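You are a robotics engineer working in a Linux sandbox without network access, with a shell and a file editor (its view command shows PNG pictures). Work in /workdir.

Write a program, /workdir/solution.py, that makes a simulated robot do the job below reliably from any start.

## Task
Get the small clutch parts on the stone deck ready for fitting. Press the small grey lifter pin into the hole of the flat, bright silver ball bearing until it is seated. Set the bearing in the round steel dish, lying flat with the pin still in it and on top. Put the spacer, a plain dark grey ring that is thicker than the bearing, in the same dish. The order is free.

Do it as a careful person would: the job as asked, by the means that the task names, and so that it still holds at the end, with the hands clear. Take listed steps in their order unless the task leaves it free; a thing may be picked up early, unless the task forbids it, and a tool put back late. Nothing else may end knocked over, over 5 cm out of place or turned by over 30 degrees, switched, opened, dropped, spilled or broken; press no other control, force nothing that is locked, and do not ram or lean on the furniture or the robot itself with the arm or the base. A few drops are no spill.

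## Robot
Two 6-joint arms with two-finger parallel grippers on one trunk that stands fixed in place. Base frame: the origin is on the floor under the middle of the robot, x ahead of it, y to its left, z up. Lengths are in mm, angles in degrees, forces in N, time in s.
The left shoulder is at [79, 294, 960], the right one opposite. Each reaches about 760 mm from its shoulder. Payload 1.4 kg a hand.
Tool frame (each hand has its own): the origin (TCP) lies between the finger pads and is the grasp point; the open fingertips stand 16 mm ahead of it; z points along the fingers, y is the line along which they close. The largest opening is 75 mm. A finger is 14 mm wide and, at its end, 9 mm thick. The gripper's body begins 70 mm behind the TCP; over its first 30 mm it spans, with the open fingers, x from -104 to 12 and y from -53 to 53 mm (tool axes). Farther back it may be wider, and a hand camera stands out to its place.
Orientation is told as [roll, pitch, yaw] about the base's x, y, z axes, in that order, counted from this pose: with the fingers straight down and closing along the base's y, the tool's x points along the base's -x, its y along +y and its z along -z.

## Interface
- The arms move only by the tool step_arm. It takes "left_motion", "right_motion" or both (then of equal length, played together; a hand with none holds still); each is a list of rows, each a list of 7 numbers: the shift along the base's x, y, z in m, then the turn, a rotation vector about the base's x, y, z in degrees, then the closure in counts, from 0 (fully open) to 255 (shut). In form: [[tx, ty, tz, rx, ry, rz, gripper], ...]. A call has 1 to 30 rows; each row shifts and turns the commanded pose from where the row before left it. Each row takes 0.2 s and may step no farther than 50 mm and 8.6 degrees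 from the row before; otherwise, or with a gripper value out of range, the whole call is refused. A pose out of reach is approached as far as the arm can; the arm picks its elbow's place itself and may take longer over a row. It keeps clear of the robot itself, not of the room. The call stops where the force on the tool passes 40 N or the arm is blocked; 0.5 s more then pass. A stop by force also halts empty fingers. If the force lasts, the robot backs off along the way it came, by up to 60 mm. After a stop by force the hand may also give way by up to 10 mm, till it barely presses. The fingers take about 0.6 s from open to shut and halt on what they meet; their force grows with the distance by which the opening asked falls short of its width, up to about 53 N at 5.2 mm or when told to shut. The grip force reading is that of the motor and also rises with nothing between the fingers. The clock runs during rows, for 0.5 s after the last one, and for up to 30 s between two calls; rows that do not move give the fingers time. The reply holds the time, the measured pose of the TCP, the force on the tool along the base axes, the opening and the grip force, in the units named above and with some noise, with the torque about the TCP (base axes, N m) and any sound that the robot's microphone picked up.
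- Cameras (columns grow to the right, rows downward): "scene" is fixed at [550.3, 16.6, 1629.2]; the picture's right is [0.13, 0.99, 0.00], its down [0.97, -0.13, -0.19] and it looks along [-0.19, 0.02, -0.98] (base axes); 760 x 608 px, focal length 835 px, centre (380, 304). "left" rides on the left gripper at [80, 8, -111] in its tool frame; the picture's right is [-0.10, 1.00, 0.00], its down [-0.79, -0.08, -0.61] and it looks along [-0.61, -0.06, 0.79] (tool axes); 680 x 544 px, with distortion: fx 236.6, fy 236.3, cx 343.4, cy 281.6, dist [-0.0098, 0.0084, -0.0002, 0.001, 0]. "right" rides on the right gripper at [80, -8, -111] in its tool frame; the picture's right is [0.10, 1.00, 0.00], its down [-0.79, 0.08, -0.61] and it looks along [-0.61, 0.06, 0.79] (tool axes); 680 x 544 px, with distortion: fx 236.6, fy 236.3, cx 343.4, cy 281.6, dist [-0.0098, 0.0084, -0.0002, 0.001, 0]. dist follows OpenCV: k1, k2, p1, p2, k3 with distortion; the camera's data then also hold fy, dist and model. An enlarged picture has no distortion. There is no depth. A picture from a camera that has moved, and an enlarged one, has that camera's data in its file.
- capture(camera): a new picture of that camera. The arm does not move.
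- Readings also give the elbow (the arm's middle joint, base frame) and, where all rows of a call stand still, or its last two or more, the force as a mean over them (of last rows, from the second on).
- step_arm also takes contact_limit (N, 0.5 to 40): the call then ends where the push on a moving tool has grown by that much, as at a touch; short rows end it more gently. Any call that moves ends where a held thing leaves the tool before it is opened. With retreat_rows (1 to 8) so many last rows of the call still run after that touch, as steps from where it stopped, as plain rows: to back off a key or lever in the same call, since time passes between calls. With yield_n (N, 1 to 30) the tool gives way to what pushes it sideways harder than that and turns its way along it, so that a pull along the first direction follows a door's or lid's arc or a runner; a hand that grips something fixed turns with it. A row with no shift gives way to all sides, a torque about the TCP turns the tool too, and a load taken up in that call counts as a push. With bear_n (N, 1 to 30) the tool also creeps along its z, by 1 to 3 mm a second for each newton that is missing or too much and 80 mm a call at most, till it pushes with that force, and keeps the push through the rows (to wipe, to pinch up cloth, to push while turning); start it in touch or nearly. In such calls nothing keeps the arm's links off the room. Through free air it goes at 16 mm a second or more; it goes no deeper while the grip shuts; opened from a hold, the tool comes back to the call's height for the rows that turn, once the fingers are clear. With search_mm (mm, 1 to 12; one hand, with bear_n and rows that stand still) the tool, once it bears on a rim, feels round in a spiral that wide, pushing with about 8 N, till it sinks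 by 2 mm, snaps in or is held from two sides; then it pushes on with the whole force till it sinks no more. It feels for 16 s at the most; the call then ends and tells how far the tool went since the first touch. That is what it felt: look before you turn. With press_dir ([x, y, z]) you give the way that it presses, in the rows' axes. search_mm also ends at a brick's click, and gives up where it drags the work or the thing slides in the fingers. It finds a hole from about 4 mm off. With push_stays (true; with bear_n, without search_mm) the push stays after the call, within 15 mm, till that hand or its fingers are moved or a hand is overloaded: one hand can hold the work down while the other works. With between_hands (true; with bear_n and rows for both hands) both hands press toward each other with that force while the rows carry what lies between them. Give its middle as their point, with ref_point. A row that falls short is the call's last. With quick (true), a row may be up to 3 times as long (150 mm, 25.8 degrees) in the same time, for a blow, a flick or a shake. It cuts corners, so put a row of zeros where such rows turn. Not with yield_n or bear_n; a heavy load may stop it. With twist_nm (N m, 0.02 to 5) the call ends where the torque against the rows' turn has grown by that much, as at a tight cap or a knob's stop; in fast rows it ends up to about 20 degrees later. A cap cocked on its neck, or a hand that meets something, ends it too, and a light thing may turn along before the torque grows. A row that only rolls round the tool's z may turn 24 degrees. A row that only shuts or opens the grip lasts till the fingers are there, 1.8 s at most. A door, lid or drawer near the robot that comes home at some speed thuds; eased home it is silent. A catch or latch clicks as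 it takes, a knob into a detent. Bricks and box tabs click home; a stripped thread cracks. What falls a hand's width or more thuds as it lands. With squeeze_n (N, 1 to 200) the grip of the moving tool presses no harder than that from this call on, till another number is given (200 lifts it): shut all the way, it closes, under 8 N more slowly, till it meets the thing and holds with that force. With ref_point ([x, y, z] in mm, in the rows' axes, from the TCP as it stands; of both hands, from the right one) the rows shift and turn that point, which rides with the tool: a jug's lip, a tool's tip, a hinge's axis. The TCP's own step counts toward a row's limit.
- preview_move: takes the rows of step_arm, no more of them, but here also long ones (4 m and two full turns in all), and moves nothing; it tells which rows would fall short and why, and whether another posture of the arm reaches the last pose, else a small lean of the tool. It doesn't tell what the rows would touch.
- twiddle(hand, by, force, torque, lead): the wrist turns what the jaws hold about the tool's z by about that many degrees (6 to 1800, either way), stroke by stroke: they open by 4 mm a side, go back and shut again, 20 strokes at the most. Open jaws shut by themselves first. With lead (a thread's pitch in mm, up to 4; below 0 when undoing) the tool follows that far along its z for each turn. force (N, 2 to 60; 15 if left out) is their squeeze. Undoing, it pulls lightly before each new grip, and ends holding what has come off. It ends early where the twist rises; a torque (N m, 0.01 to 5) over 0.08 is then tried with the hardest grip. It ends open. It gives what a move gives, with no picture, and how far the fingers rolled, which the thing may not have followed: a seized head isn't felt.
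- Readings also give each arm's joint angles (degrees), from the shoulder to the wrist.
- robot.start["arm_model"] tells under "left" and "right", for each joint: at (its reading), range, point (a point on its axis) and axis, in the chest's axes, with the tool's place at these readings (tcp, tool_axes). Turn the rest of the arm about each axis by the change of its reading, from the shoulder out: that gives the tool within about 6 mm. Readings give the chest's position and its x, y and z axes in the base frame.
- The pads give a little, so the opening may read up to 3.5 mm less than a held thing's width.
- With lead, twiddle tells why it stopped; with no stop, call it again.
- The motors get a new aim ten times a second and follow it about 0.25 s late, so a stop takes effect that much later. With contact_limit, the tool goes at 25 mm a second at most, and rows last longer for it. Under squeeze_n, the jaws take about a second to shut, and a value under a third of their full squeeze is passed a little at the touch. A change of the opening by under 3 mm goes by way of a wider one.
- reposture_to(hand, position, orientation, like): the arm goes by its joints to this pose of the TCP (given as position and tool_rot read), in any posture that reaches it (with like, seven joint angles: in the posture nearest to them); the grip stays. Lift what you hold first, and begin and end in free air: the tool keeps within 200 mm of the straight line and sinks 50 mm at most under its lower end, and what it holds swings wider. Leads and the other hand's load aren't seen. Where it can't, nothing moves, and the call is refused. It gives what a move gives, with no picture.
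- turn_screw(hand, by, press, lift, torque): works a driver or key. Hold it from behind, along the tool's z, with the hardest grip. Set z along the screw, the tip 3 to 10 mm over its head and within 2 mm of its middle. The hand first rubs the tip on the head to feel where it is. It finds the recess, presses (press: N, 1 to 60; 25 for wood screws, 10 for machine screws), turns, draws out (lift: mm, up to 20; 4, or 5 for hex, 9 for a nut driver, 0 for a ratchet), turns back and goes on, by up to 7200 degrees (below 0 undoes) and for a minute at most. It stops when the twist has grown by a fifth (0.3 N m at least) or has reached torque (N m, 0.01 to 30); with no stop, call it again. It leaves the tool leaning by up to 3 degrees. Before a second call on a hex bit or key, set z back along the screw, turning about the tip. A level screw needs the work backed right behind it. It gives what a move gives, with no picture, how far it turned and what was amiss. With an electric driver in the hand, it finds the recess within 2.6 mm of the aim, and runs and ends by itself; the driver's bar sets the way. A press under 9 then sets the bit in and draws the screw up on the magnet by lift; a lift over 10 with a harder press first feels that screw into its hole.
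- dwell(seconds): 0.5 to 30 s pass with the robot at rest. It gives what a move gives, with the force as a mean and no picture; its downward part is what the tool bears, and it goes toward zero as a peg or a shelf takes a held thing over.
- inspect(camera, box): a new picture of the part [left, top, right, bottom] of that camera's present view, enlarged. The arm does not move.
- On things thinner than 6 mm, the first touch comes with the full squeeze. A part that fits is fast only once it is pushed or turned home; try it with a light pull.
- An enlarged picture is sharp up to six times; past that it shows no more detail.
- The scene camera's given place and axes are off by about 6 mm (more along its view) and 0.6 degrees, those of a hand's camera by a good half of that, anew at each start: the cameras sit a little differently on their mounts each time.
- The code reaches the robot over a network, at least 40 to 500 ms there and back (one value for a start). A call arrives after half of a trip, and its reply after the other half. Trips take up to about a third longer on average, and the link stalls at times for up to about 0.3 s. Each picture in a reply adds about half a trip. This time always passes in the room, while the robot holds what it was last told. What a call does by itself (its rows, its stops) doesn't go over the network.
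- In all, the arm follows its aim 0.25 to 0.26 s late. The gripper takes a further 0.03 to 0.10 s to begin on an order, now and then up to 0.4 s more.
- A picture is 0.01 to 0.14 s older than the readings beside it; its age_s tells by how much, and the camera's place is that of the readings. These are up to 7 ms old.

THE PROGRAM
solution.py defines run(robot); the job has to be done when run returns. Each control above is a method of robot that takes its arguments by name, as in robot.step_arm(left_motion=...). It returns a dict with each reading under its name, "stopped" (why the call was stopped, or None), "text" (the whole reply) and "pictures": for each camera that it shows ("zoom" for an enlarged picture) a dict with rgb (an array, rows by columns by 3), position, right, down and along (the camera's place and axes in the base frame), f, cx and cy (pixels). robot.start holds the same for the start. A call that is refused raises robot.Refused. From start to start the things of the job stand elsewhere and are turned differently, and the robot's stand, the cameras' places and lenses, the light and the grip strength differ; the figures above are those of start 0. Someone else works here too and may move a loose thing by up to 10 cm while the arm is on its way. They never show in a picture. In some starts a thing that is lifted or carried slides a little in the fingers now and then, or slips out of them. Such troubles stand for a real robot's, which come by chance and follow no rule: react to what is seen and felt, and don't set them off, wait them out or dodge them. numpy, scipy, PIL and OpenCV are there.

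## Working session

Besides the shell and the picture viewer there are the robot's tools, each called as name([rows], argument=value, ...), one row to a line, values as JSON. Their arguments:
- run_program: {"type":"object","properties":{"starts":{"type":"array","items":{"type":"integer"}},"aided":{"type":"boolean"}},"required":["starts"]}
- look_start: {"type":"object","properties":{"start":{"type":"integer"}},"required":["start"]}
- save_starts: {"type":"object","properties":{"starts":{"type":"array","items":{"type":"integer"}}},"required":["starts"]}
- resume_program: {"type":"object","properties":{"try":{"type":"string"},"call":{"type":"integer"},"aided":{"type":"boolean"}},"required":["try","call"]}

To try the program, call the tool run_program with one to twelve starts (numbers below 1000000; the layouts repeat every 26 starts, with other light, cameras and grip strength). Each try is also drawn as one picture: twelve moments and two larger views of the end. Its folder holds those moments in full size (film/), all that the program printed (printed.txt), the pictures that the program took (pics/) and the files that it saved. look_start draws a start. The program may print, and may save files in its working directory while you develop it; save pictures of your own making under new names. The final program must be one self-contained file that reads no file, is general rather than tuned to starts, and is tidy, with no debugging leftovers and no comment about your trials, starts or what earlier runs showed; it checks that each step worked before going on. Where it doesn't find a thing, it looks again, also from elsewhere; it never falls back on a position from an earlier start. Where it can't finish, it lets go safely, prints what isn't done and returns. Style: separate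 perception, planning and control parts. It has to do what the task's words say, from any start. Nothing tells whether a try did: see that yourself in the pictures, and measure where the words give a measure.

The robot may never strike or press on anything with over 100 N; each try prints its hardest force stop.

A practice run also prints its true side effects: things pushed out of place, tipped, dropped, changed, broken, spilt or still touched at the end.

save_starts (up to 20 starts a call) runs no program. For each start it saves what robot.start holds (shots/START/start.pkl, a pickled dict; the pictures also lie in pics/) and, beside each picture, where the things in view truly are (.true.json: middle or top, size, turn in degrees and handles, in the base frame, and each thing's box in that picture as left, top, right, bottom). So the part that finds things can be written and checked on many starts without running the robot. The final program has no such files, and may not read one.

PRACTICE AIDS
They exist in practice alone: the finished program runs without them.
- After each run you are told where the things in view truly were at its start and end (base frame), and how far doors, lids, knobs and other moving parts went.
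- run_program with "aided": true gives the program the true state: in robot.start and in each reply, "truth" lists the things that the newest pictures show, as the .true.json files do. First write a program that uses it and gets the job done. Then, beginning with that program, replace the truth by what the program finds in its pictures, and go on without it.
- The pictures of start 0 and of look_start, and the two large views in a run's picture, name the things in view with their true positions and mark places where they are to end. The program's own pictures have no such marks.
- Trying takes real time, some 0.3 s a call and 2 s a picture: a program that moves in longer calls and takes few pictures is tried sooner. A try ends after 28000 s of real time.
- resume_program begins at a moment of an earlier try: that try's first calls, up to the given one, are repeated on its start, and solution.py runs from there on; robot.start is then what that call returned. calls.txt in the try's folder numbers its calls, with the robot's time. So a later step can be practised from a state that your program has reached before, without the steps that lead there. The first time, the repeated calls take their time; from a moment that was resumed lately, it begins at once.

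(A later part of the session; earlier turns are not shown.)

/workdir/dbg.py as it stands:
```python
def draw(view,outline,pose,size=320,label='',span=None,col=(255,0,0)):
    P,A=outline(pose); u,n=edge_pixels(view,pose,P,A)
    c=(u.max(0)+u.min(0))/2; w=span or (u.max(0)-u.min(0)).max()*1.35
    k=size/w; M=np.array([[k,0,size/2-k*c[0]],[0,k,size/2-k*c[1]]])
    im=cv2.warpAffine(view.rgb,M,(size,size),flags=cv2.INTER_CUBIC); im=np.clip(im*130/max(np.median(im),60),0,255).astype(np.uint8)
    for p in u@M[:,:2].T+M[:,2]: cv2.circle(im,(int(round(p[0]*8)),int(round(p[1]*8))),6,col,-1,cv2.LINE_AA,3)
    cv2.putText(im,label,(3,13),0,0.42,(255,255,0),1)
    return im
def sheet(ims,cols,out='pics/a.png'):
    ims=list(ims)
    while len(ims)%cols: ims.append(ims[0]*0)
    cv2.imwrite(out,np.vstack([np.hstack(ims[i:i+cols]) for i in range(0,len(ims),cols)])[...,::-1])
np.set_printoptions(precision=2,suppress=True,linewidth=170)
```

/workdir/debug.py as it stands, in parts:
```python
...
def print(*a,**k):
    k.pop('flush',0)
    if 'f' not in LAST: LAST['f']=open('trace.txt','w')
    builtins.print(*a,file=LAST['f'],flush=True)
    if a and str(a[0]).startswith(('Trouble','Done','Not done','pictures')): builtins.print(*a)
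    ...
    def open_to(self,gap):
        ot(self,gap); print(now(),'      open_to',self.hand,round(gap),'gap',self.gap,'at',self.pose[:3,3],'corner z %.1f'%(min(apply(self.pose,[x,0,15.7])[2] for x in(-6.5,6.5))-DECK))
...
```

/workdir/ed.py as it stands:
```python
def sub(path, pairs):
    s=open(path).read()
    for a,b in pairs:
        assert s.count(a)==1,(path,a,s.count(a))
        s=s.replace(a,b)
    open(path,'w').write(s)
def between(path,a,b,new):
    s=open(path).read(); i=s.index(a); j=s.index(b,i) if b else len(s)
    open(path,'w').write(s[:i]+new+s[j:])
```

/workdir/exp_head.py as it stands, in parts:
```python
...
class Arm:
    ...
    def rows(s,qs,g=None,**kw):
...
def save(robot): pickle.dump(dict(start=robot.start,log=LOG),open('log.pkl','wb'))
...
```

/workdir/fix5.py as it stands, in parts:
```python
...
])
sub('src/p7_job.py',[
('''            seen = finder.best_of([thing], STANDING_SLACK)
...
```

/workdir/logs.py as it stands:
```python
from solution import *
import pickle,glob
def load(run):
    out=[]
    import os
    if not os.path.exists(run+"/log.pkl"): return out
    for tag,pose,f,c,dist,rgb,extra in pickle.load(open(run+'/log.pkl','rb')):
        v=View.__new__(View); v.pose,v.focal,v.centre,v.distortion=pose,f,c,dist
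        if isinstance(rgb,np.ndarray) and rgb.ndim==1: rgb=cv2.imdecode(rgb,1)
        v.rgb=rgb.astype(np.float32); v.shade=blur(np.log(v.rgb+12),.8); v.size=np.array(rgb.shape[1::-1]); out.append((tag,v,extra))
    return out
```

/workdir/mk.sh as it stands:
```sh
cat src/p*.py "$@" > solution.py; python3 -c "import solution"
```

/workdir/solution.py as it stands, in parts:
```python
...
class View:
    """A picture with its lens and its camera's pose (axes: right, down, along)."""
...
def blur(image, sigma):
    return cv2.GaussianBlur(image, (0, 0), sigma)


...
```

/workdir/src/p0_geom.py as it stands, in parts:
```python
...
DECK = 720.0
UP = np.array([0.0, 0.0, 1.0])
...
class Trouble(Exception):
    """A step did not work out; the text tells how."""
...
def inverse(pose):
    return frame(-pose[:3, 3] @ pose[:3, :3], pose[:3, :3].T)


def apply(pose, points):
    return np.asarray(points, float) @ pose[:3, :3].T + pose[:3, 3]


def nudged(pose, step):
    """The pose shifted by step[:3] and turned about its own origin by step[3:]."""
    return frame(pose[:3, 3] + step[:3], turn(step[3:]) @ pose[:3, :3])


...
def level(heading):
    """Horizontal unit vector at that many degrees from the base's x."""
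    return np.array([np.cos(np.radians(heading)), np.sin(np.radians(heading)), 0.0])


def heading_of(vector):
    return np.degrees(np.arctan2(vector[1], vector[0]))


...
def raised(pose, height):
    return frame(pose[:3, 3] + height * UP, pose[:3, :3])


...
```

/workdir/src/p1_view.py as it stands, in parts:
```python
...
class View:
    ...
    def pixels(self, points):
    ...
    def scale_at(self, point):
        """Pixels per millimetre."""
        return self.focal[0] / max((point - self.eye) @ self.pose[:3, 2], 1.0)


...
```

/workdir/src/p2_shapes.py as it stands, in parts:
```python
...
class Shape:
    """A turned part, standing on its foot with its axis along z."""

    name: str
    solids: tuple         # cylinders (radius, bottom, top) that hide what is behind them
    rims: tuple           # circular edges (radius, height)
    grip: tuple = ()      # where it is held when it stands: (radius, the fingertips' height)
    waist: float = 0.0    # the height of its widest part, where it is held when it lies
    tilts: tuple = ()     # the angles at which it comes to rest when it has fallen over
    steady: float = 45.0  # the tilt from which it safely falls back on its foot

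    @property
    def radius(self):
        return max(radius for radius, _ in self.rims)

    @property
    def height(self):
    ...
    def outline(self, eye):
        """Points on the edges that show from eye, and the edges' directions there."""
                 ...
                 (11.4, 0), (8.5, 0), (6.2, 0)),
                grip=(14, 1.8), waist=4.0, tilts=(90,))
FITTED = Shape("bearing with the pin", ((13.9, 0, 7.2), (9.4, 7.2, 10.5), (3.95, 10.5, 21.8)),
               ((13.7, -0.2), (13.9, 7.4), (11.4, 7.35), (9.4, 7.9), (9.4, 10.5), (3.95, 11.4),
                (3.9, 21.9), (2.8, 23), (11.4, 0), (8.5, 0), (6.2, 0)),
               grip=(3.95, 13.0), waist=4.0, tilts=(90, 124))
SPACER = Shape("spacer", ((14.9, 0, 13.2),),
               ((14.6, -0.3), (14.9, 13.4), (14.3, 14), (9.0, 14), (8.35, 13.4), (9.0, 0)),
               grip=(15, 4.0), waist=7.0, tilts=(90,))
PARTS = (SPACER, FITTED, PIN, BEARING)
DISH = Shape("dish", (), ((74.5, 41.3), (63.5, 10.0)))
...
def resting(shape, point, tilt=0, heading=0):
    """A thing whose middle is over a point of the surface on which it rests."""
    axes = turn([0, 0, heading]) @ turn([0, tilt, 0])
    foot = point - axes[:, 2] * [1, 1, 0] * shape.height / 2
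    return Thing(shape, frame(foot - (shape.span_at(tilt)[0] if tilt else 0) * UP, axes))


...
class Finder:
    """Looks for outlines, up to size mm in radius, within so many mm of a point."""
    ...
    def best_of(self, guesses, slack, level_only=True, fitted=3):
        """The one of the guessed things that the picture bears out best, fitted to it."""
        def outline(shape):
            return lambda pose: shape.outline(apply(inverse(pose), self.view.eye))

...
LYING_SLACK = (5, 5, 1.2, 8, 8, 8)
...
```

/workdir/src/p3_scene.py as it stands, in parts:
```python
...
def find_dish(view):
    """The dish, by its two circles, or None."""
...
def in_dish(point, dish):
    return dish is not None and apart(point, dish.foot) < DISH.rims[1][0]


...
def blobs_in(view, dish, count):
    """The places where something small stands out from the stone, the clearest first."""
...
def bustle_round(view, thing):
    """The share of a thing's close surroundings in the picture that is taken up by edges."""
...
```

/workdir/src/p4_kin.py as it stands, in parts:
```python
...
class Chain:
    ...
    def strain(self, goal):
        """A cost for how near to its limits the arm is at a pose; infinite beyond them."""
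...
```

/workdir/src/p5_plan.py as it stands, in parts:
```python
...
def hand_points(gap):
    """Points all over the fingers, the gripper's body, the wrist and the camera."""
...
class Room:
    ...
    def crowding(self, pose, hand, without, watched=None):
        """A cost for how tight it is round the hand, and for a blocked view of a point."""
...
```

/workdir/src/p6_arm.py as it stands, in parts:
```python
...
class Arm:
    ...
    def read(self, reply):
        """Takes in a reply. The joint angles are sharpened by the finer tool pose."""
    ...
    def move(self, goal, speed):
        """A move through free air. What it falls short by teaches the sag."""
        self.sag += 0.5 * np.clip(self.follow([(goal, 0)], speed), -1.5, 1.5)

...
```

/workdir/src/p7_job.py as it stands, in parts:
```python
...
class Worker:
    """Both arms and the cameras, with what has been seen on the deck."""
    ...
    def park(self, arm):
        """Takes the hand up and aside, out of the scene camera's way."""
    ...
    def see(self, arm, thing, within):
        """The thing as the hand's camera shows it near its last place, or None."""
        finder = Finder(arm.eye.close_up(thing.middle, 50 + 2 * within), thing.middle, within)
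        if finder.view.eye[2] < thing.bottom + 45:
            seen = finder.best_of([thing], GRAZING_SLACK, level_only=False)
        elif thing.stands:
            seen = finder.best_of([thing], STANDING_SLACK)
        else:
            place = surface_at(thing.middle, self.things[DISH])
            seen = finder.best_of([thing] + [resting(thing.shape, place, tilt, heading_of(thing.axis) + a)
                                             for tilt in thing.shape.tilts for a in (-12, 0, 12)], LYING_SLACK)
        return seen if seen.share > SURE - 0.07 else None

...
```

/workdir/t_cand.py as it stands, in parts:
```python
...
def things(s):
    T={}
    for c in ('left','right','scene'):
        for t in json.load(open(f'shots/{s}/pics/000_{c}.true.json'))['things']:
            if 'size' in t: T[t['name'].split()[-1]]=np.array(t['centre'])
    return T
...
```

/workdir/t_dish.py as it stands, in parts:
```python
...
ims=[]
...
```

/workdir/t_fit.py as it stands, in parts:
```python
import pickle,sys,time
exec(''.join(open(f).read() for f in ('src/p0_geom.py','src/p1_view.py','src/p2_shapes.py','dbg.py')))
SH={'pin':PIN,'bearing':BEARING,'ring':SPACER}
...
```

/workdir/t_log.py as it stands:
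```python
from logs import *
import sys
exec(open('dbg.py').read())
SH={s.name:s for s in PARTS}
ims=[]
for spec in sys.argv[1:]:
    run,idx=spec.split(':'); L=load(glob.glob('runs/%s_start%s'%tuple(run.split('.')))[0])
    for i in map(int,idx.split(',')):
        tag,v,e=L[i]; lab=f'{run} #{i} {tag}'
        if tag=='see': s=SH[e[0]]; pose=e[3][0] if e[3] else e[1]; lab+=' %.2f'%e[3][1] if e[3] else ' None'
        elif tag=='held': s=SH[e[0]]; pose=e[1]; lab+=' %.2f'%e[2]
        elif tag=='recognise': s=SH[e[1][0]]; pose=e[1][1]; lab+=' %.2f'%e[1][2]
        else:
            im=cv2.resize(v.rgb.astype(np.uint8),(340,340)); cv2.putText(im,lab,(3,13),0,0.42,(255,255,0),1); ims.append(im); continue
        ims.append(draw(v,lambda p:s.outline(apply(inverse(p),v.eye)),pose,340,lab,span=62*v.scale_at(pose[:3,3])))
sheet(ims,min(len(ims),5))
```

View /workdir/runs/024_start21/film.png

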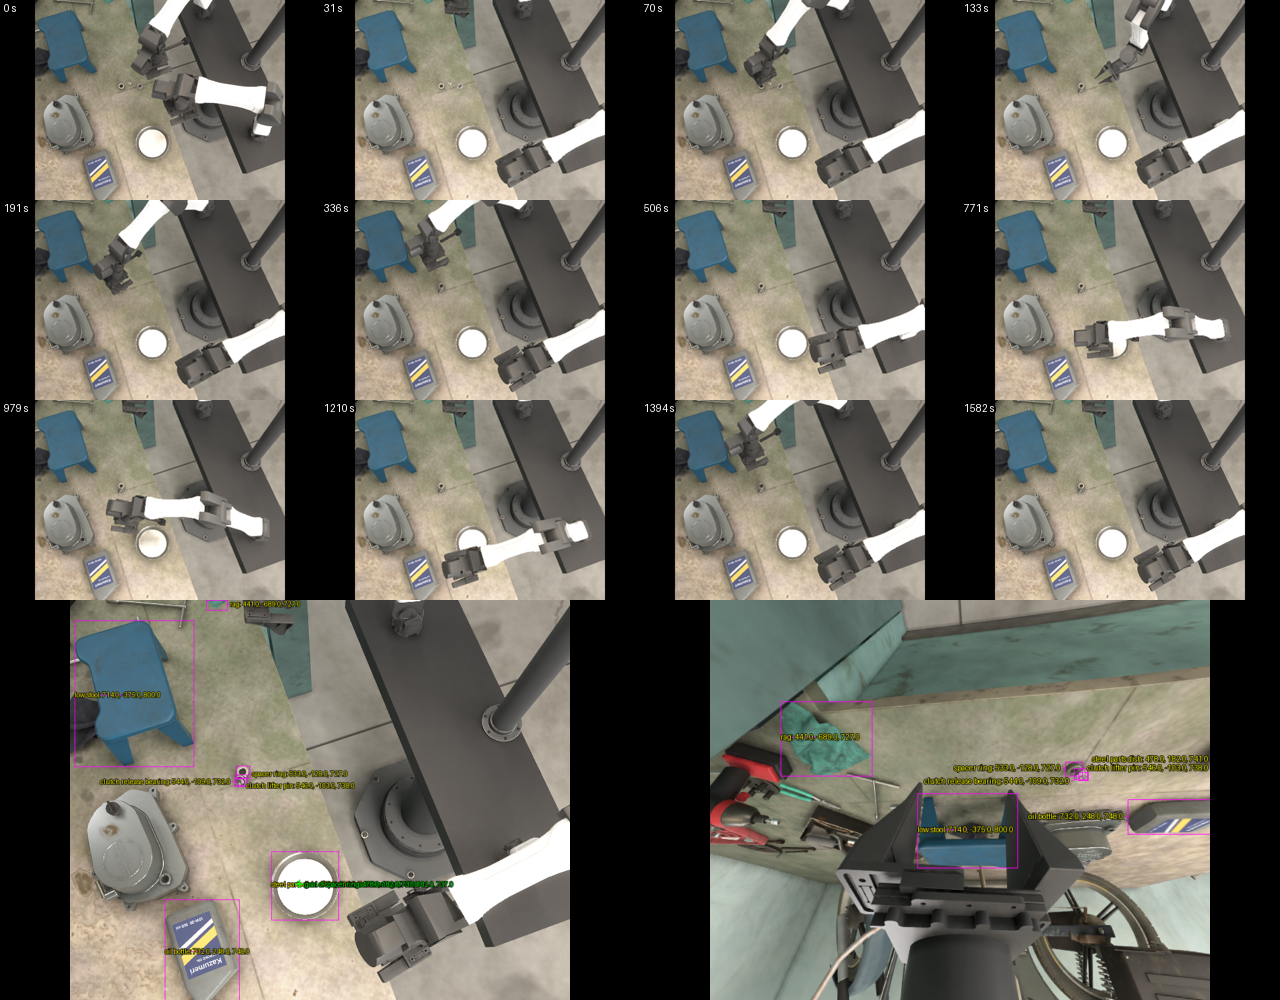

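```bash
cd /workdir && export OMP_NUM_THREADS=1 OPENBLAS_NUM_THREADS=1; sh mk.sh; mkdir -p pics; cat > t_lean.py <<'EOF'
from logs import *
import time
exec(open('dbg.py').read())
np.set_printoptions(precision=1,suppress=True)
L=load('runs/024_start21'); ims=[]
for i in (16,23,30,44,62):
    tag,v,e=L[i]; place=e[0]; t0=time.time()
    f=Finder(v,place+6*UP,16)
    t=f.best_of([resting(FITTED,place,tilt,h) for tilt in (25,45,90,124) for h in range(0,360,15)],LYING_SLACK,fitted=4)
    print(i,t.foot,round(t.tilt),round(t.share,2),round(bustle_round(v,t),2),round(time.time()-t0,1))
    ims.append(draw(v,lambda p:FITTED.outline(apply(inverse(p),v.eye)),t.pose,340,str(i),span=72*v.scale_at(t.foot)))
sheet(ims,5)
EOF
python3 t_lean.py
```

```text
bash:  1187 Killed                     python3 t_lean.py
```

View /workdir/pics/a.png

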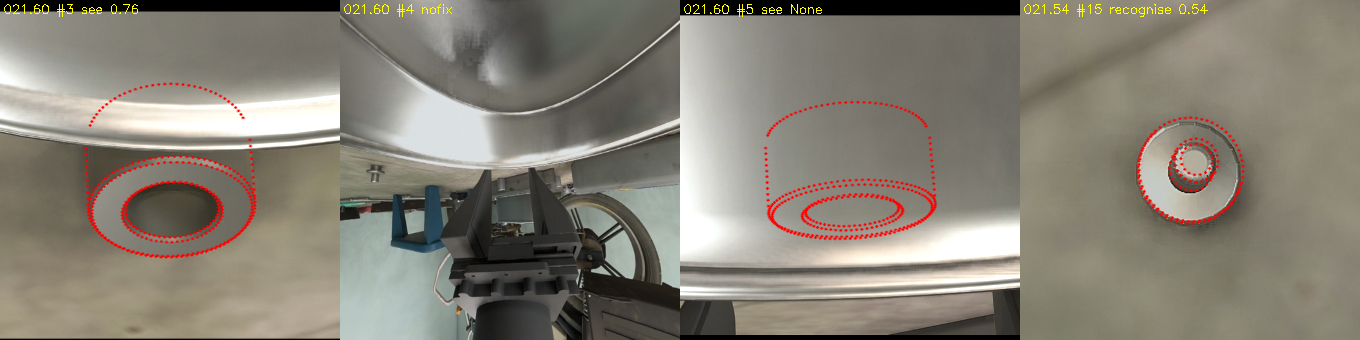

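```bash
cd /workdir && cat logs.py; free -m
```

```text
from solution import *
import pickle,glob
def load(run):
    out=[]
    import os
    if not os.path.exists(run+"/log.pkl"): return out
    for tag,pose,f,c,dist,rgb,extra in pickle.load(open(run+'/log.pkl','rb')):
        v=View.__new__(View); v.pose,v.focal,v.centre,v.distortion=pose,f,c,dist
        if isinstance(rgb,np.ndarray) and rgb.ndim==1: rgb=cv2.imdecode(rgb,1)
        v.rgb=rgb.astype(np.float32); v.shade=blur(np.log(v.rgb+12),.8); v.size=np.array(rgb.shape[1::-1]); out.append((tag,v,extra))
    return out
               total        used        free      shared  buff/cache   available
Mem:            3991         245        3836          13          69        3746
Swap:              0           0           0
```

```bash
cd /workdir && export OMP_NUM_THREADS=1 OPENBLAS_NUM_THREADS=1; cat > logs.py <<'EOF'
from solution import *
import pickle,glob,os
class Log:
    def __init__(self,rows): self.rows=rows
    def __len__(self): return len(self.rows)
    def __getitem__(self,i):
        tag,pose,f,c,dist,rgb,extra=self.rows[i]
        v=View.__new__(View); v.pose,v.focal,v.centre,v.distortion=pose,f,c,dist
        if isinstance(rgb,np.ndarray) and rgb.ndim==1: rgb=cv2.imdecode(rgb,1)
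        v.rgb=rgb.astype(np.float32); v.shade=blur(np.log(v.rgb+12),.8); v.size=np.array(rgb.shape[1::-1]); return tag,v,extra
def load(run):
    return Log(pickle.load(open(run+'/log.pkl','rb')) if os.path.exists(run+"/log.pkl") else [])
EOF
python3 t_lean.py
```

```text
16 [533.5 -97.8 729.7] 45 0.86 0.06 3.9
23 [536.5 -92.1 735.7] 127 0.53 0.06 2.1
30 [534.2 -97.6 729.4] 46 0.81 0.05 2.3
44 [533.5 -99.1 730.2] 45 0.89 0.09 2.1
62 [ 520.1 -117.6  733.9] 90 0.38 0.13 2.0
```

View /workdir/pics/a.png

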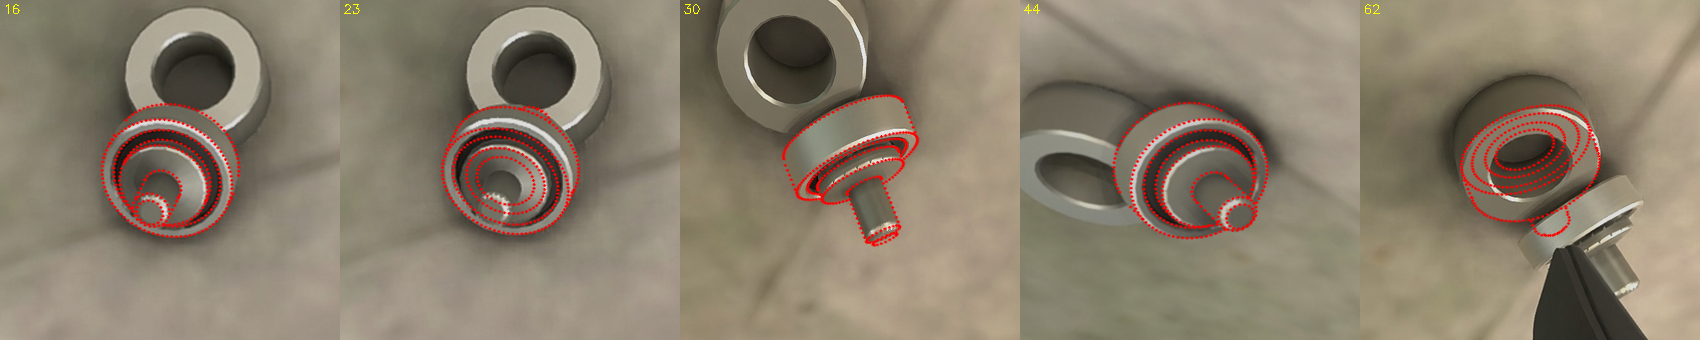

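```bash
cd /workdir && cat > fix8.py <<'EOF'
from ed import *
sub('src/p2_shapes.py',[
('grip=(14, 1.8), waist=4.0, tilts=(90,))','grip=(14, 1.8), waist=4.0, tilts=(40, 90))'),
('tilts=(90, 124))','tilts=(32, 48, 90, 124))'),
('grip=(15, 4.0), waist=7.0, tilts=(90,))','grip=(15, 4.0), waist=7.0, tilts=(45, 90))'),
('the angles at which it comes to rest when it has fallen over','the angles at which it comes to rest when it has fallen, or is propped'),
])
sub('src/p7_job.py',[
('''            seen = finder.best_of([thing] + [resting(thing.shape, place, tilt, heading_of(thing.axis) + a)
                                             for tilt in thing.shape.tilts for a in (-12, 0, 12)], LYING_SLACK)
''','''            guesses = [resting(thing.shape, place, tilt, heading_of(thing.axis) + turned)
                       for tilt in thing.shape.tilts for turned in (-12, 0, 12)]
            seen = finder.best_of([thing, resting(thing.shape, place)] + guesses, LYING_SLACK)
'''),
])
EOF
python3 fix8.py; cat > exp7.py <<'EOF'


TARGET,TILT=FITTED,(50,85)
_job=_run
def _run(robot):
    G=globals()
    rng=np.random.default_rng(int(robot.start['left_position'][0]*10))
    lower=Worker.lower; state={}
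    def bad(self,arm,put):
        if arm.held.shape is TARGET and not state and in_dish(put.spot,self.things[DISH]):
            state['x']=1
            up=arm.pose; up=raised(up,DECK+70-up[2,3]); arm.move(up,45)
            for _ in range(150):
                p=nudged(up,np.r_[0,0,0,rng.uniform(*TILT)*level(rng.uniform(0,360))])
                if arm.strain(p)<40 and self.room.crowding(p,hand_points(arm.gap+20),[TARGET])<30: break
            else: p=up
            arm.move(p,90); arm.held=None; arm.open_to(arm.gap+20); arm.move(up,90)
            raise Trouble('test drop')
        return lower(self,arm,put)
    Worker.lower=bad
    sv=Worker.survey
    def survey(w):
        if state:
            for a in w.arms: w.park(a)
            r=robot.capture(camera='scene')
            print('truth',[(t['name'][-8:],t['centre']) for t in r.get('truth',[]) if t['name'][:6] in('clutch','spacer','steel ')])
        sv(w)
    Worker.survey=survey
    G['TROUBLES_IN_A_ROW']=3
    _job(robot)
EOF
sh mk.sh debug.py exp7.py
```

```text
(no output)
```

run_program(starts=[18,19,21,22,24,25], aided=true)

```text
start 18: the program ran to its end; ended at 250 s after 135 calls; force stops 0; side effects: none; picture: runs/025_start18/film.png
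truly, at the start (base frame, mm): clutch release bearing middle [494.0, -151.0, 724.0], turned -104.0 degrees; steel parts dish middle [521.0, 217.0, 741.0], turned -127.0 degrees; spacer ring middle [570.0, 13.0, 727.0], turned -140.0 degrees; rag middle [490.0, -689.0, 727.0]
truly, at the end (base frame, mm): clutch release bearing middle [531.0, 242.0, 738.0], turned -72.0 degrees; steel parts dish middle [521.0, 217.0, 741.0], turned -127.0 degrees; spacer ring middle [545.0, 217.0, 741.0], turned -130.0 degrees; clutch lifter pin middle [531.0, 242.0, 746.0], turned -58.0 degrees; rag middle [490.0, -689.0, 727.0]; low stool middle [764.0, -375.0, 800.0], turned -90.0 degrees
Trouble: test drop.
Done: the bearing with its pin, and the spacer, are in the dish.
pictures 60 real 254

start 19: the program ran to its end; ended at 396 s after 219 calls; force stops 0; side effects: none; picture: runs/025_start19/film.png
truly, at the start (base frame, mm): clutch release bearing middle [409.0, -135.0, 724.0], turned 126.0 degrees; steel parts dish middle [563.0, 144.0, 741.0], turned -178.0 degrees; spacer ring middle [583.0, -159.0, 727.0], turned 163.0 degrees; clutch lifter pin middle [490.0, -180.0, 731.0], turned -90.0 degrees
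truly, at the end (base frame, mm): clutch release bearing middle [610.0, 149.0, 738.0], turned 155.0 degrees; steel parts dish middle [563.0, 144.0, 741.0], turned -178.0 degrees; spacer ring middle [543.0, 133.0, 741.0], turned -172.0 degrees; clutch lifter pin middle [610.0, 149.0, 746.0], turned -49.0 degrees; low stool middle [714.0, -425.0, 800.0], turned -90.0 degrees
Trouble: the spacer is not where it was.
Trouble: test drop.
Trouble: the spacer is out of reach.
Trouble: the spacer is out of reach.
Not done: the spacer is not seen in the dish.
pictures 116 real 424

start 21: the program ran to its end; ended at 800 s after 366 calls; force stops 0; side effects: none; picture: runs/025_start21/film.png
truly, at the start (base frame, mm): clutch release bearing middle [448.0, -99.0, 724.0], turned -63.0 degrees; steel parts dish middle [478.0, 182.0, 741.0], turned 124.0 degrees; spacer ring middle [533.0, -127.0, 727.0], turned 109.0 degrees; clutch lifter pin middle [490.0, -130.0, 731.0], turned -90.0 degrees
truly, at the end (base frame, mm): clutch release bearing middle [495.0, 161.0, 738.0], turned -26.0 degrees; steel parts dish middle [478.0, 182.0, 741.0], turned 124.0 degrees; spacer ring middle [459.0, 170.0, 741.0], turned 29.0 degrees; clutch lifter pin middle [495.0, 161.0, 746.0], turned -49.0 degrees; low stool middle [714.0, -375.0, 800.0], turned -90.0 degrees; rag middle [441.0, -689.0, 727.0]; oil bottle middle [732.0, 248.0, 748.0], turned 2.0 degrees
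Trouble: the spacer is not where it was.
Trouble: the right arm was stopped: stopped in row 15 (right hand): the held thing left the tool; the commanded pose is now the measured one.
Trouble: test drop.
Done: the bearing with its pin, and the spacer, are in the dish.
pictures 192 real 729

start 22: the program ran to its end; ended at 341 s after 167 calls; force stops 0; side effects: none; picture: runs/025_start22/film.png
truly, at the start (base frame, mm): clutch release bearing middle [487.0, -196.0, 724.0], turned -1.0 degrees; steel parts dish middle [495.0, 68.0, 741.0], turned 167.0 degrees; spacer ring middle [594.0, -67.0, 727.0], turned -56.0 degrees; clutch lifter pin middle [540.0, -180.0, 731.0], turned -90.0 degrees
truly, at the end (base frame, mm): clutch release bearing middle [516.0, 80.0, 738.0], turned -169.0 degrees; steel parts dish middle [495.0, 68.0, 741.0], turned 167.0 degrees; spacer ring middle [482.0, 47.0, 741.0], turned -41.0 degrees; clutch lifter pin middle [516.0, 80.0, 746.0], turned 88.0 degrees
Trouble: test drop.
Done: the bearing with its pin, and the spacer, are in the dish.
pictures 68 real 326

start 24: the program ran to its end; ended at 282 s after 122 calls; force stops 0; side effects: none; picture: runs/025_start24/film.png
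truly, at the start (base frame, mm): clutch release bearing middle [464.0, 48.0, 724.0], turned -126.0 degrees; steel parts dish middle [502.0, 257.0, 741.0], turned -82.0 degrees; spacer ring middle [622.0, 87.0, 727.0], turned -74.0 degrees; clutch lifter pin middle [540.0, -130.0, 731.0], turned -90.0 degrees
truly, at the end (base frame, mm): clutch release bearing middle [489.0, 275.0, 738.0], turned -99.0 degrees; steel parts dish middle [502.0, 257.0, 741.0], turned -82.0 degrees; spacer ring middle [525.0, 257.0, 741.0], turned -67.0 degrees; clutch lifter pin middle [489.0, 275.0, 746.0], turned -42.0 degrees; rag middle [490.0, -689.0, 727.0]; low stool middle [764.0, -375.0, 800.0], turned -90.0 degrees
Trouble: test drop.
Done: the bearing with its pin, and the spacer, are in the dish.
pictures 48 real 236

start 25: the program ran to its end; ended at 427 s after 229 calls; force stops 0; side effects: none; picture: runs/025_start25/film.png
truly, at the start (base frame, mm): clutch release bearing middle [449.0, -13.0, 724.0], turned 145.0 degrees; steel parts dish middle [544.0, 155.0, 741.0], turned -36.0 degrees; spacer ring middle [513.0, -84.0, 727.0], turned 101.0 degrees; clutch lifter pin middle [490.0, -180.0, 731.0], turned -90.0 degrees
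truly, at the end (base frame, mm): clutch release bearing middle [543.0, 180.0, 738.0], turned 154.0 degrees; steel parts dish middle [544.0, 155.0, 741.0], turned -36.0 degrees; spacer ring middle [568.0, 155.0, 741.0], turned 107.0 degrees; clutch lifter pin middle [543.0, 180.0, 746.0], turned -58.0 degrees; low stool middle [714.0, -425.0, 800.0], turned -90.0 degrees
Trouble: test drop.
Done: the bearing with its pin, and the spacer, are in the dish.
pictures 120 real 437
```

```bash
cd /workdir && for s in 19 21; do echo == $s; cat runs/025_start$s/trace.txt | grep -v "miss \[\|fix \[\|open_to\| s0\.[012][0-9]>\| s-0" | cut -c1-200; done
```

```text
== 19
   0.0 survey 
  16.6    calibrate_mount left -> True 
  34.2    calibrate_mount right -> True 
  41.6    find_dish  -> <dish [570. 160. 720.] t0 s0.69> 
  41.6    recognise [ 423.2 -118.8  720. ] -> <bearing [ 420.4 -118.8  720. ] t0 s0.82> #0
  41.6    recognise [ 503.9 -161.6  720. ] -> <pin [ 501.5 -162.5  720. ] t0 s0.81> #1
  41.6    recognise [ 596.4 -140.7  720. ] -> <spacer [ 593.6 -140.5  720. ] t0 s0.82> #2
  41.6 take R(c66 right <spacer [ 593.6 -140.5  720. ] t0 s0.82> [c6 [ 593.6 -140.5  720. ] h2 l42] [c16 [549.2 148.  734. ] h42 lNone])
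  59.1    see right <spacer [ 593.6 -140.5  720. ] t0 s0.82> 10 -> None #3
Trouble: the spacer is not where it was.
  59.1 survey 
  65.9    find_dish  -> <dish [570. 160. 720.] t0 s0.69> 
  65.9    recognise [ 423.2 -118.8  720. ] -> <bearing [ 420.4 -118.8  720. ] t0 s0.81> #4
  65.9    recognise [629.2 -94.9 720. ] -> <spacer [628.3 -96.3 720. ] t0 s0.77> #5
  65.9    recognise [ 502.9 -162.6  720. ] -> <pin [ 501.6 -162.5  720. ] t0 s0.79> #6
  65.9 take R(c60 right <spacer [628.3 -96.3 720. ] t0 s0.77> [c0 [628.3 -96.3 720. ] h20 l42] [c16 [549.2 148.  734. ] h42 lNone])
  84.1    see right <spacer [628.3 -96.3 720. ] t0 s0.77> 10 -> <spacer [629.1 -95.6 719.4] t0 s0.97> #7
  88.7    see right <spacer [629.1 -95.6 719.4] t0 s0.97> 5 -> <spacer [629.4 -95.4 719.4] t0 s0.95> #8
  92.3    see right <spacer [629.4 -95.4 719.4] t0 s0.95> 5 -> <spacer [629.1 -94.5 719.4] t0 s0.87> #9
  95.0       shut right gap 28.7 moved [0.1 0.  0.1] corner z 4.3
  95.0       held spacer d [-0.1 -0.   0.3 -0.1 -0.1  0. ] lean 41.9 s0.87
  95.0 deliver right
 103.5    find_dish  -> <dish [571. 161. 720.] t0 s0.48> 
 103.5    lower [c11 [549.2 148.  734. ] h42 lNone]
 103.5       held spacer d [-0.2  0.   0.2 -0.  -0.1  0. ] lean 41.9 s0.70
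 118.6 survey 
 126.4    find_dish  -> <dish [570. 159. 720.] t0 s0.69> 
 126.4    recognise [ 423.2 -118.8  720. ] -> <bearing [ 420.4 -118.8  720. ] t0 s0.82> #12
 126.4    recognise [ 502.9 -162.6  720. ] -> <pin [ 501.6 -162.5  720. ] t0 s0.79> #13
 126.4    recognise [ 837.2 -163.6  720. ] -> <spacer [ 842.2 -177.   720. ] t0 s0.39> #21
 172.8    recognise [555.7 148.4 734. ] -> <spacer [549.9 148.6 733.9] t0 s0.86> #40
 172.8 take R(c0 right <pin [ 501.6 -162.5  720. ] t0 s0.79> [c0 [ 501.6 -162.5  720. ] h17 l22] [c0 [ 420.4 -118.8  721. ] h27 lNone])
 192.9    see right <pin [ 501.6 -162.5  720. ] t0 s0.79> 10 -> <pin [ 501.8 -162.3  720. ] t0 s0.95> #41
 197.9    see right <pin [ 501.8 -162.3  720. ] t0 s0.95> 5 -> <pin [ 501.9 -162.2  719.8] t0 s0.89> #42
 201.8    see right <pin [ 501.9 -162.2  719.8] t0 s0.89> 5 -> <pin [ 501.6 -162.2  719.5] t0 s0.87> #43
 204.5       shut right gap 6.0 moved [-0.1 -0.  -0.1] corner z 12.4
 204.5       held pin d [-0.4 -0.   0.4  0.  -0.1 -0. ] lean 22.2 s0.84
 204.5 fit_pin right
 209.2       held pin d [-0.3 -0.   0.3  0.1 -0.5 -0. ] lean 21.6 s0.86
 209.2    see right <bearing [ 420.4 -118.8  720. ] t0 s0.82> 8 -> <bearing [ 421.  -118.5  719.2] t0 s0.98> #46
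 216.2    see right <bearing [ 421.  -118.5  719.2] t0 s0.98> 6 -> <bearing [ 421.1 -118.2  718.4] t0 s0.95> #47
 227.3    see right <bearing [ 421.1 -118.2  718.4] t0 s0.95> 6 -> <bearing [ 415.5 -121.7  718. ] t0 s0.48> #48
 227.3    work_in right 26.7 -> True off [1.3 0.5 4.7]
 230.3     !! right heard: snap
 234.2       held bearing with the pin d [ 0.3 -0.  -0.   0.   1.  -0. ] lean 22.7 s0.82
 234.2    lifts_bearing right -> True 
 234.2 deliver right
 234.2 put_down right [c61 [430. -80. 720.] h31 lNone]
 238.5    lower [c61 [430. -80. 720.] h31 lNone]
 238.5       held bearing with the pin d [-0.1 -0.   0.1  0.   0.  -0. ] lean 22.7 s0.85
 249.1 survey 
 254.6    find_dish  -> <dish [570. 160. 720.] t0 s0.69> 
 254.6    recognise [431.2 -78.  720. ] -> <bearing with t [428.6 -80.3 720. ] t0 s0.63> #51
 254.6    recognise [ 837.2 -163.6  720. ] -> <spacer [ 842.2 -177.   720. ] t0 s0.37> #58
 302.5    recognise [556.  148.6 734. ] -> <spacer [550.1 148.7 734. ] t0 s0.87> #79
 302.5 take R(c0 left <bearing with t [428.6 -80.3 720. ] t0 s0.63> [c0 [428.6 -80.3 720. ] h-46 l22] [c0 [594. 160. 734.] h-15 lNone])
 325.7    see left <bearing with t [428.6 -80.3 720. ] t0 s0.63> 10 -> <bearing with t [429.  -80.7 719.2] t0 s0.92> #80
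 332.3    see left <bearing with t [429.  -80.7 719.2] t0 s0.92> 5 -> <bearing with t [429.2 -80.8 719.2] t0 s0.96> #81
 337.6    see left <bearing with t [429.2 -80.8 719.2] t0 s0.96> 5 -> <bearing with t [429.1 -80.8 719.4] t0 s0.96> #82
 340.3       shut left gap 6.5 moved [-0.1 -0.1 -0.1] corner z 12.9
 340.3       held bearing with the pin d [ 0.  -0.2 -0.3  0.1 -0.  -0.1] lean 22.2 s0.87
 340.3 deliver left
 348.8    find_dish  -> <dish [571. 160. 720.] t0 s0.56> 
Trouble: test drop.
truth [(' bearing', [610.0, 149.0, 738.0]), ('rts dish', [563.0, 144.0, 741.0]), ('cer ring', [543.0, 133.0, 741.0]), ('fter pin', [610.0, 149.0, 746.0])]
 373.4 survey 
 373.4    find_dish  -> <dish [570. 159. 720.] t0 s0.69> 
 373.4    recognise [615.  164.8 734. ] -> <bearing with t [616.5 165.3 734. ] t0 s0.53> #84
 373.4    recognise [ 837.2 -163.6  720. ] -> <spacer [ 842.2 -177.   720. ] t0 s0.38> #93
 373.4    recognise [615.  164.8 734. ] -> <spacer [622.1 161.6 744.3] t45 s0.33> #94
 373.4    recognise [802.4 173.8 720. ] -> <spacer [784.7 171.7 734.9] t85 s0.64> #95
Trouble: the spacer is out of reach.
truth [(' bearing', [610.0, 149.0, 738.0]), ('rts dish', [563.0, 144.0, 741.0]), ('cer ring', [543.0, 133.0, 741.0]), ('fter pin', [610.0, 149.0, 746.0])]
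 373.4 survey 
 373.4    find_dish  -> <dish [570. 159. 720.] t0 s0.69> 
 373.4    recognise [615.  164.8 734. ] -> <bearing with t [616.5 165.3 734. ] t0 s0.52> #96
 373.4    recognise [ 837.2 -163.6  720. ] -> <spacer [ 842.2 -177.   720. ] t0 s0.38> #104
 373.4    recognise [615.  164.8 734. ] -> <bearing with t [621.7 166.1 741.3] t29 s0.32> #106
 373.4    recognise [802.4 173.8 720. ] -> <spacer [784.7 171.5 734.9] t85 s0.64> #107
Trouble: the spacer is out of reach.
Not done: the spacer is not seen in the dish.
pictures 116 real 424
== 21
   0.0 survey 
  19.4    calibrate_mount left -> True 
  39.3    calibrate_mount right -> True 
  48.3    find_dish  -> <dish [467. 193. 720.] t0 s0.68> 
  48.3    recognise [442.2 -87.  720. ] -> <bearing [438.9 -86.8 720. ] t0 s0.83> #0
  48.3    recognise [ 480.  -117.8  720. ] -> <pin [ 481.3 -117.4  720. ] t0 s0.82> #2
  48.3    recognise [ 527.8 -116.9  720. ] -> <spacer [ 524.  -113.7  720. ] t0 s0.76> #3
  48.3 take R(c13 right <spacer [ 524.  -113.7  720. ] t0 s0.76> [c0 [ 524.  -113.7  720. ] h22 l34] [c1 [455.  172.2 734. ] h50 lNone])
  68.4    see right <spacer [ 524.  -113.7  720. ] t0 s0.76> 10 -> <spacer [ 524.5 -113.4  719.6] t0 s0.98> #4
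  80.4    see right <spacer [ 524.5 -113.4  719.6] t0 s0.98> 5 -> None #5
Trouble: the spacer is not where it was.
  80.4 survey 
  90.8    find_dish  -> <dish [467. 193. 720.] t0 s0.68> 
  90.8    recognise [442.2 -88.  720. ] -> <bearing [439.  -86.7 720. ] t0 s0.83> #6
  90.8    recognise [534.7 -60.1 720. ] -> <spacer [535.6 -61.9 720. ] t0 s0.75> #7
  90.8    recognise [ 482.  -118.8  720. ] -> <pin [ 481.3 -117.4  720. ] t0 s0.82> #8
  90.8 take R(c12 right <spacer [535.6 -61.9 720. ] t0 s0.75> [c0 [535.6 -61.9 720. ] h27 l34] [c0 [455.  172.2 734. ] h50 lNone])
 111.5    see right <spacer [535.6 -61.9 720. ] t0 s0.75> 10 -> <spacer [536.1 -61.5 719.6] t0 s0.97> #9
 119.5    see right <spacer [536.1 -61.5 719.6] t0 s0.97> 5 -> <spacer [536.3 -61.3 719.6] t0 s0.98> #10
 128.4    see right <spacer [536.3 -61.3 719.6] t0 s0.98> 5 -> <spacer [536.2 -61.  719.4] t0 s0.96> #11
 131.9       shut right gap 27.9 moved [-1.1 -1.  -0.7] corner z 2.1
 131.9       held spacer d [-2.4 -0.2  0.4  0.1 -0.5 -0. ] lean 33.3 s0.93
 131.9 deliver right
 139.9     !! right stopped in row 15 (right hand): the held thing left the tool; the commanded pose is now the measured one
Trouble: the right arm was stopped: stopped in row 15 (right hand): the held thing left the tool; the commanded pose is now the measured one.
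 141.8 survey 
 151.8    find_dish  -> <dish [467. 193. 720.] t0 s0.68> 
 151.8    recognise [442.2 -87.  720. ] -> <bearing [438.9 -86.8 720. ] t0 s0.84> #13
 151.8    recognise [501.9  95.1 720. ] -> <spacer [498.7  95.1 720. ] t0 s0.63> #14
 151.8    recognise [ 482.  -118.8  720. ] -> <pin [ 481.3 -117.4  720. ] t0 s0.83> #15
 151.8 take R(c51 right <spacer [498.7  95.1 720. ] t0 s0.63> [c23 [498.7  95.1 720. ] h92 l38] [c0 [446.2 181.  734. ] h51 lNone])
 178.5    see right <spacer [498.7  95.1 720. ] t0 s0.63> 10 -> <spacer [498.6  95.3 720.2] t0 s0.98> #23
 188.4    see right <spacer [498.6  95.3 720.2] t0 s0.98> 5 -> <spacer [498.5  95.4 719.8] t0 s0.98> #24
 199.2    see right <spacer [498.5  95.4 719.8] t0 s0.98> 5 -> <spacer [497.7  96.  719.1] t0 s0.92> #25
 202.6       shut right gap 28.9 moved [-0.1  0.3 -0. ] corner z 4.8
 202.6       held spacer d [-0.1 -0.1  0.   0.1 -0.  -0.1] lean 37.9 s0.89
 202.6 deliver right
 211.0    find_dish  -> <dish [467. 195. 720.] t0 s0.45> 
 211.0    lower [c0 [446.2 181.  734. ] h51 lNone]
 211.0       held spacer d [ 0.2 -0.1  0.1  0.1  0.1 -0.1] lean 38.0 s0.72
 228.8 survey 
 237.1    find_dish  -> <dish [467. 193. 720.] t0 s0.68> 
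 237.1    recognise [442.2 -87.  720. ] -> <bearing [438.9 -86.8 720. ] t0 s0.83> #28
 237.1    recognise [ 482.  -118.8  720. ] -> <pin [ 481.3 -117.4  720. ] t0 s0.81> #29
 237.1    recognise [764.6  72.2 720. ] -> <bearing [765.   74.4 720. ] t0 s0.30> #33
 361.3    recognise [445.7 187.  734. ] -> <spacer [447.5 181.1 734. ] t0 s0.81> #81
 361.3 take R(c0 right <pin [ 481.3 -117.4  720. ] t0 s0.81> [c0 [ 481.3 -117.4  720. ] h23 l22] [c0 [438.9 -86.8 721. ] h29 lNone])
 383.1    see right <pin [ 481.3 -117.4  720. ] t0 s0.81> 10 -> <pin [ 481.7 -117.1  719.9] t0 s0.88> #82
 389.5    see right <pin [ 481.7 -117.1  719.9] t0 s0.88> 5 -> <pin [ 481.4 -117.2  719.9] t0 s0.90> #83
 394.6    see right <pin [ 481.4 -117.2  719.9] t0 s0.90> 5 -> <pin [ 481.3 -118.   719.7] t0 s0.93> #84
 398.0       shut right gap 6.7 moved [1.7 1.1 0.4] corner z 12.0
 398.0       held pin d [ 1.4 -0.3  0.   0.4 -0.4 -0.2] lean 21.2 s0.87
 398.0 fit_pin right
 403.0       held pin d [ 0.  -0.  -0.2  0.1 -0.2 -0. ] lean 21.0 s0.89
 403.0    see right <bearing [438.9 -86.8 720. ] t0 s0.83> 8 -> <bearing [439.3 -86.8 719.5] t0 s0.96> #87
 410.2    see right <bearing [439.3 -86.8 719.5] t0 s0.96> 6 -> <bearing [439.5 -87.3 719.4] t0 s0.93> #88
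 422.3    see right <bearing [439.5 -87.3 719.4] t0 s0.93> 6 -> <bearing [433.2 -91.3 719. ] t0 s0.52> #89
 422.3    work_in right 29.4 -> True off [2.6 0.4 3.8]
 425.9     !! right heard: snap
 430.1       held bearing with the pin d [ 0.6  0.1 -0.4 -0.2  0.9  0.1] lean 21.9 s0.79
 430.1    lifts_bearing right -> True 
 430.1 deliver right
 430.1 put_down right [c60 [420. -80. 720.] h31 lNone]
 435.6    lower [c60 [420. -80. 720.] h31 lNone]
 435.6       held bearing with the pin d [ 0.   0.   0.  -0.1 -0.   0. ] lean 21.9 s0.80
 450.2 survey 
 456.4    find_dish  -> <dish [467. 193. 720.] t0 s0.69> 
 456.4    recognise [422.3 -80.  720. ] -> <bearing with t [419.6 -79.6 720. ] t0 s0.66> #92
 585.7    recognise [443.8 186.3 734. ] -> <spacer [447.5 181.3 734. ] t0 s0.78> #151
 585.7 take R(c0 left <bearing with t [419.6 -79.6 720. ] t0 s0.66> [c0 [419.6 -79.6 720. ] h-47 l22] [c0 [491. 193. 734.] h-14 lNone])
 607.2    see left <bearing with t [419.6 -79.6 720. ] t0 s0.66> 10 -> <bearing with t [419.7 -79.7 719.7] t0 s0.93> #152
 613.1    see left <bearing with t [419.7 -79.7 719.7] t0 s0.93> 5 -> <bearing with t [419.7 -79.7 719.8] t0 s0.97> #153
 617.8    see left <bearing with t [419.7 -79.7 719.8] t0 s0.97> 5 -> <bearing with t [419.6 -79.4 720.2] t0 s0.96> #154
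 621.4       shut left gap 6.1 moved [-1.1  0.1 -1.5] corner z 12.0
 621.4       held bearing with the pin d [-1.3  0.3 -1.  -0.3 -0.2  0.1] lean 21.9 s0.88
 621.4 deliver left
 631.1    find_dish  -> <dish [468. 193. 720.] t0 s0.55> 
Trouble: test drop.
truth [(' bearing', [495.0, 161.0, 738.0]), ('rts dish', [478.0, 182.0, 741.0]), ('cer ring', [459.0, 170.0, 741.0]), ('fter pin', [495.0, 161.0, 746.0])]
 657.2 survey 
 657.2    find_dish  -> <dish [467. 193. 720.] t0 s0.69> 
 657.2    recognise [484.9 171.6 734. ] -> <bearing with t [483.6 172.3 734. ] t0 s0.74> #156
 657.2    recognise [764.6  72.2 720. ] -> <bearing [765.   74.4 720. ] t0 s0.31> #159
 790.0    recognise [440.1 187.9 734. ] -> <spacer [447.6 181.2 734.2] t0 s0.65> #219
Done: the bearing with its pin, and the spacer, are in the dish.
pictures 192 real 729
```

```bash
cd /workdir && ls runs/025_start19/pics | head -50 | tr '\n' ' '; ls runs/025_start21/pics | grep scene| tr '\n' ' '; export OMP_NUM_THREADS=1; sh mk.sh; python3 t_log.py 025.19:84,95,21,40 025.21:156
```

```text
000_left.json 000_left.png 000_right.json 000_right.png 000_scene.json 000_scene.png 004_scene.json 004_scene.png 011_zoom.json 011_zoom.png 012_left.json 012_left.png 021_zoom.json 021_zoom.png 022_right.json 022_right.png 026_scene.json 026_scene.png 027_zoom.json 027_zoom.png 028_zoom.json 028_zoom.png 029_zoom.json 029_zoom.png 036_right.json 036_right.png 037_zoom.json 037_zoom.png 041_scene.json 041_scene.png 042_zoom.json 042_zoom.png 043_zoom.json 043_zoom.png 044_zoom.json 044_zoom.png 051_right.json 051_right.png 052_zoom.json 052_zoom.png 055_right.json 055_right.png 056_zoom.json 056_zoom.png 058_zoom.json 058_zoom.png 061_zoom.json 061_zoom.png 065_right.json 065_right.png 000_scene.json 000_scene.png 004_scene.json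 004_scene.png 027_scene.json 027_scene.png 052_scene.json 052_scene.png 085_scene.json 085_scene.png 132_scene.json 132_scene.png 244_scene.json 244_scene.png 340_scene.json 340_scene.png 341_scene.json 341_scene.png 
```

View /workdir/pics/a.png

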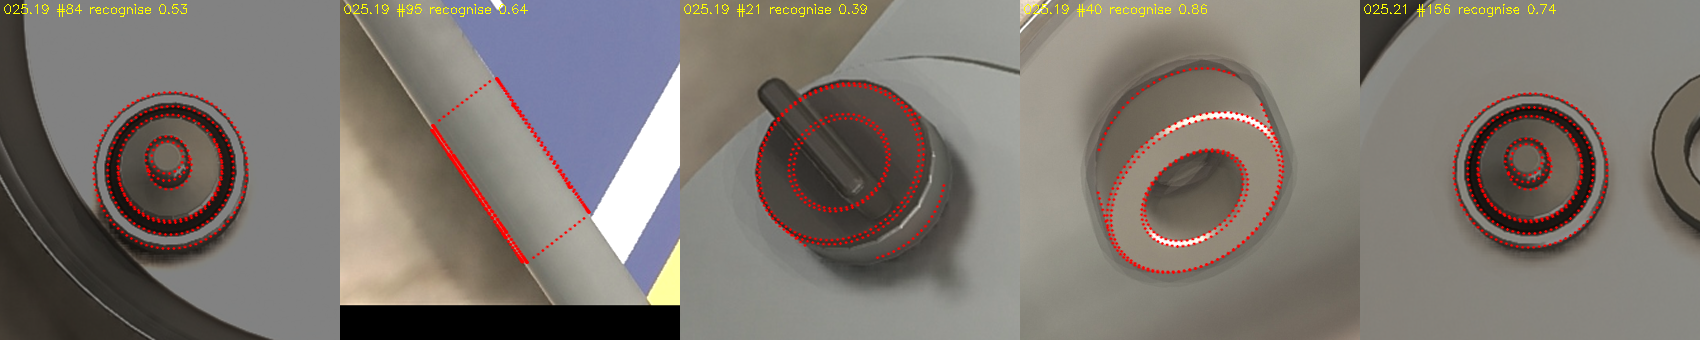

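```bash
cd /workdir && ls runs/025_start19/pics | grep scene.png | tr '\n' ' '; cat > t_b.py <<'EOF'
from logs import *
import json
from PIL import Image
def pic(p):
    d=json.load(open(p+'.json')); d['rgb']=np.array(Image.open(p+'.png').convert('RGB')); return View(d)
if __name__=='__main__':
    ims=[]
    for p in (sorted(glob.glob('runs/025_start19/pics/*scene.png'))[-1],sorted(glob.glob('runs/025_start19/pics/*scene.png'))[4],'runs/025_start21/pics/341_scene.png',sorted(glob.glob('runs/025_start25/pics/*scene.png'))[-1]):
        v=pic(p[:-4]); d=find_dish(v); c=v.pixels(d.foot).astype(int)
        print(p,[b[:2].round().tolist() for b in blobs_in(v,d,14)])
        ims.append(cv2.resize(v.rgb[c[1]-90:c[1]+90,c[0]-90:c[0]+90].astype(np.uint8),(400,400)))
    Image.fromarray(np.hstack(ims)).save('pics/a.png')
EOF
cat runs/025_start21/pics/341_scene.json | head -c 500; python3 t_b.py
```

```text
000_scene.png 004_scene.png 026_scene.png 041_scene.png 077_scene.png 162_scene.png 230_scene.png 231_scene.png 242_scene.png 243_scene.png {"position": [478.7, 334.8, 1987.4], "right": [-0.948, 0.3184, 0.0], "down": [0.3072, 0.9147, -0.2625], "along": [-0.0836, -0.2488, -0.9649], "f": 835.2, "cx": 380.0, "cy": 304.0, "age_s": 0.032}runs/025_start19/pics/243_scene.png [[615.0, 165.0], [780.0, 26.0], [734.0, -85.0], [720.0, 231.0], [839.0, -401.0], [747.0, 65.0], [814.0, -516.0], [802.0, 174.0], [837.0, -164.0], [855.0, -126.0], [748.0, -164.0], [818.0, -437.0], [553.0, 152.0], [784.0, -116.0]]
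runs/025_start19/pics/077_scene.png [[423.0, -119.0], [503.0, -163.0], [780.0, 26.0], [734.0, -85.0], [720.0, 231.0], [839.0, -401.0], [747.0, 65.0], [814.0, -516.0], [856.0, -126.0], [837.0, -164.0], [802.0, 174.0], [748.0, -164.0], [818.0, -437.0], [553.0, 152.0]]
runs/025_start21/pics/341_scene.png [[485.0, 172.0], [717.0, -39.0], [629.0, -466.0], [765.0, 72.0], [728.0, 106.0], [852.0, -75.0], [829.0, -110.0], [736.0, -130.0], [702.0, 283.0], [373.0, 313.0], [643.0, -309.0], [852.0, 112.0], [392.0, -503.0], [351.0, -122.0]]
runs/025_start25/pics/222_scene.png [[553.0, 179.0], [734.0, -100.0], [754.0, -194.0], [788.0, 11.0], [857.0, -379.0], [748.0, 42.0], [372.0, 414.0], [652.0, -367.0], [378.0, 383.0], [386.0, -440.0], [726.0, 223.0], [857.0, -169.0], [834.0, -433.0], [351.0, 454.0]]
```

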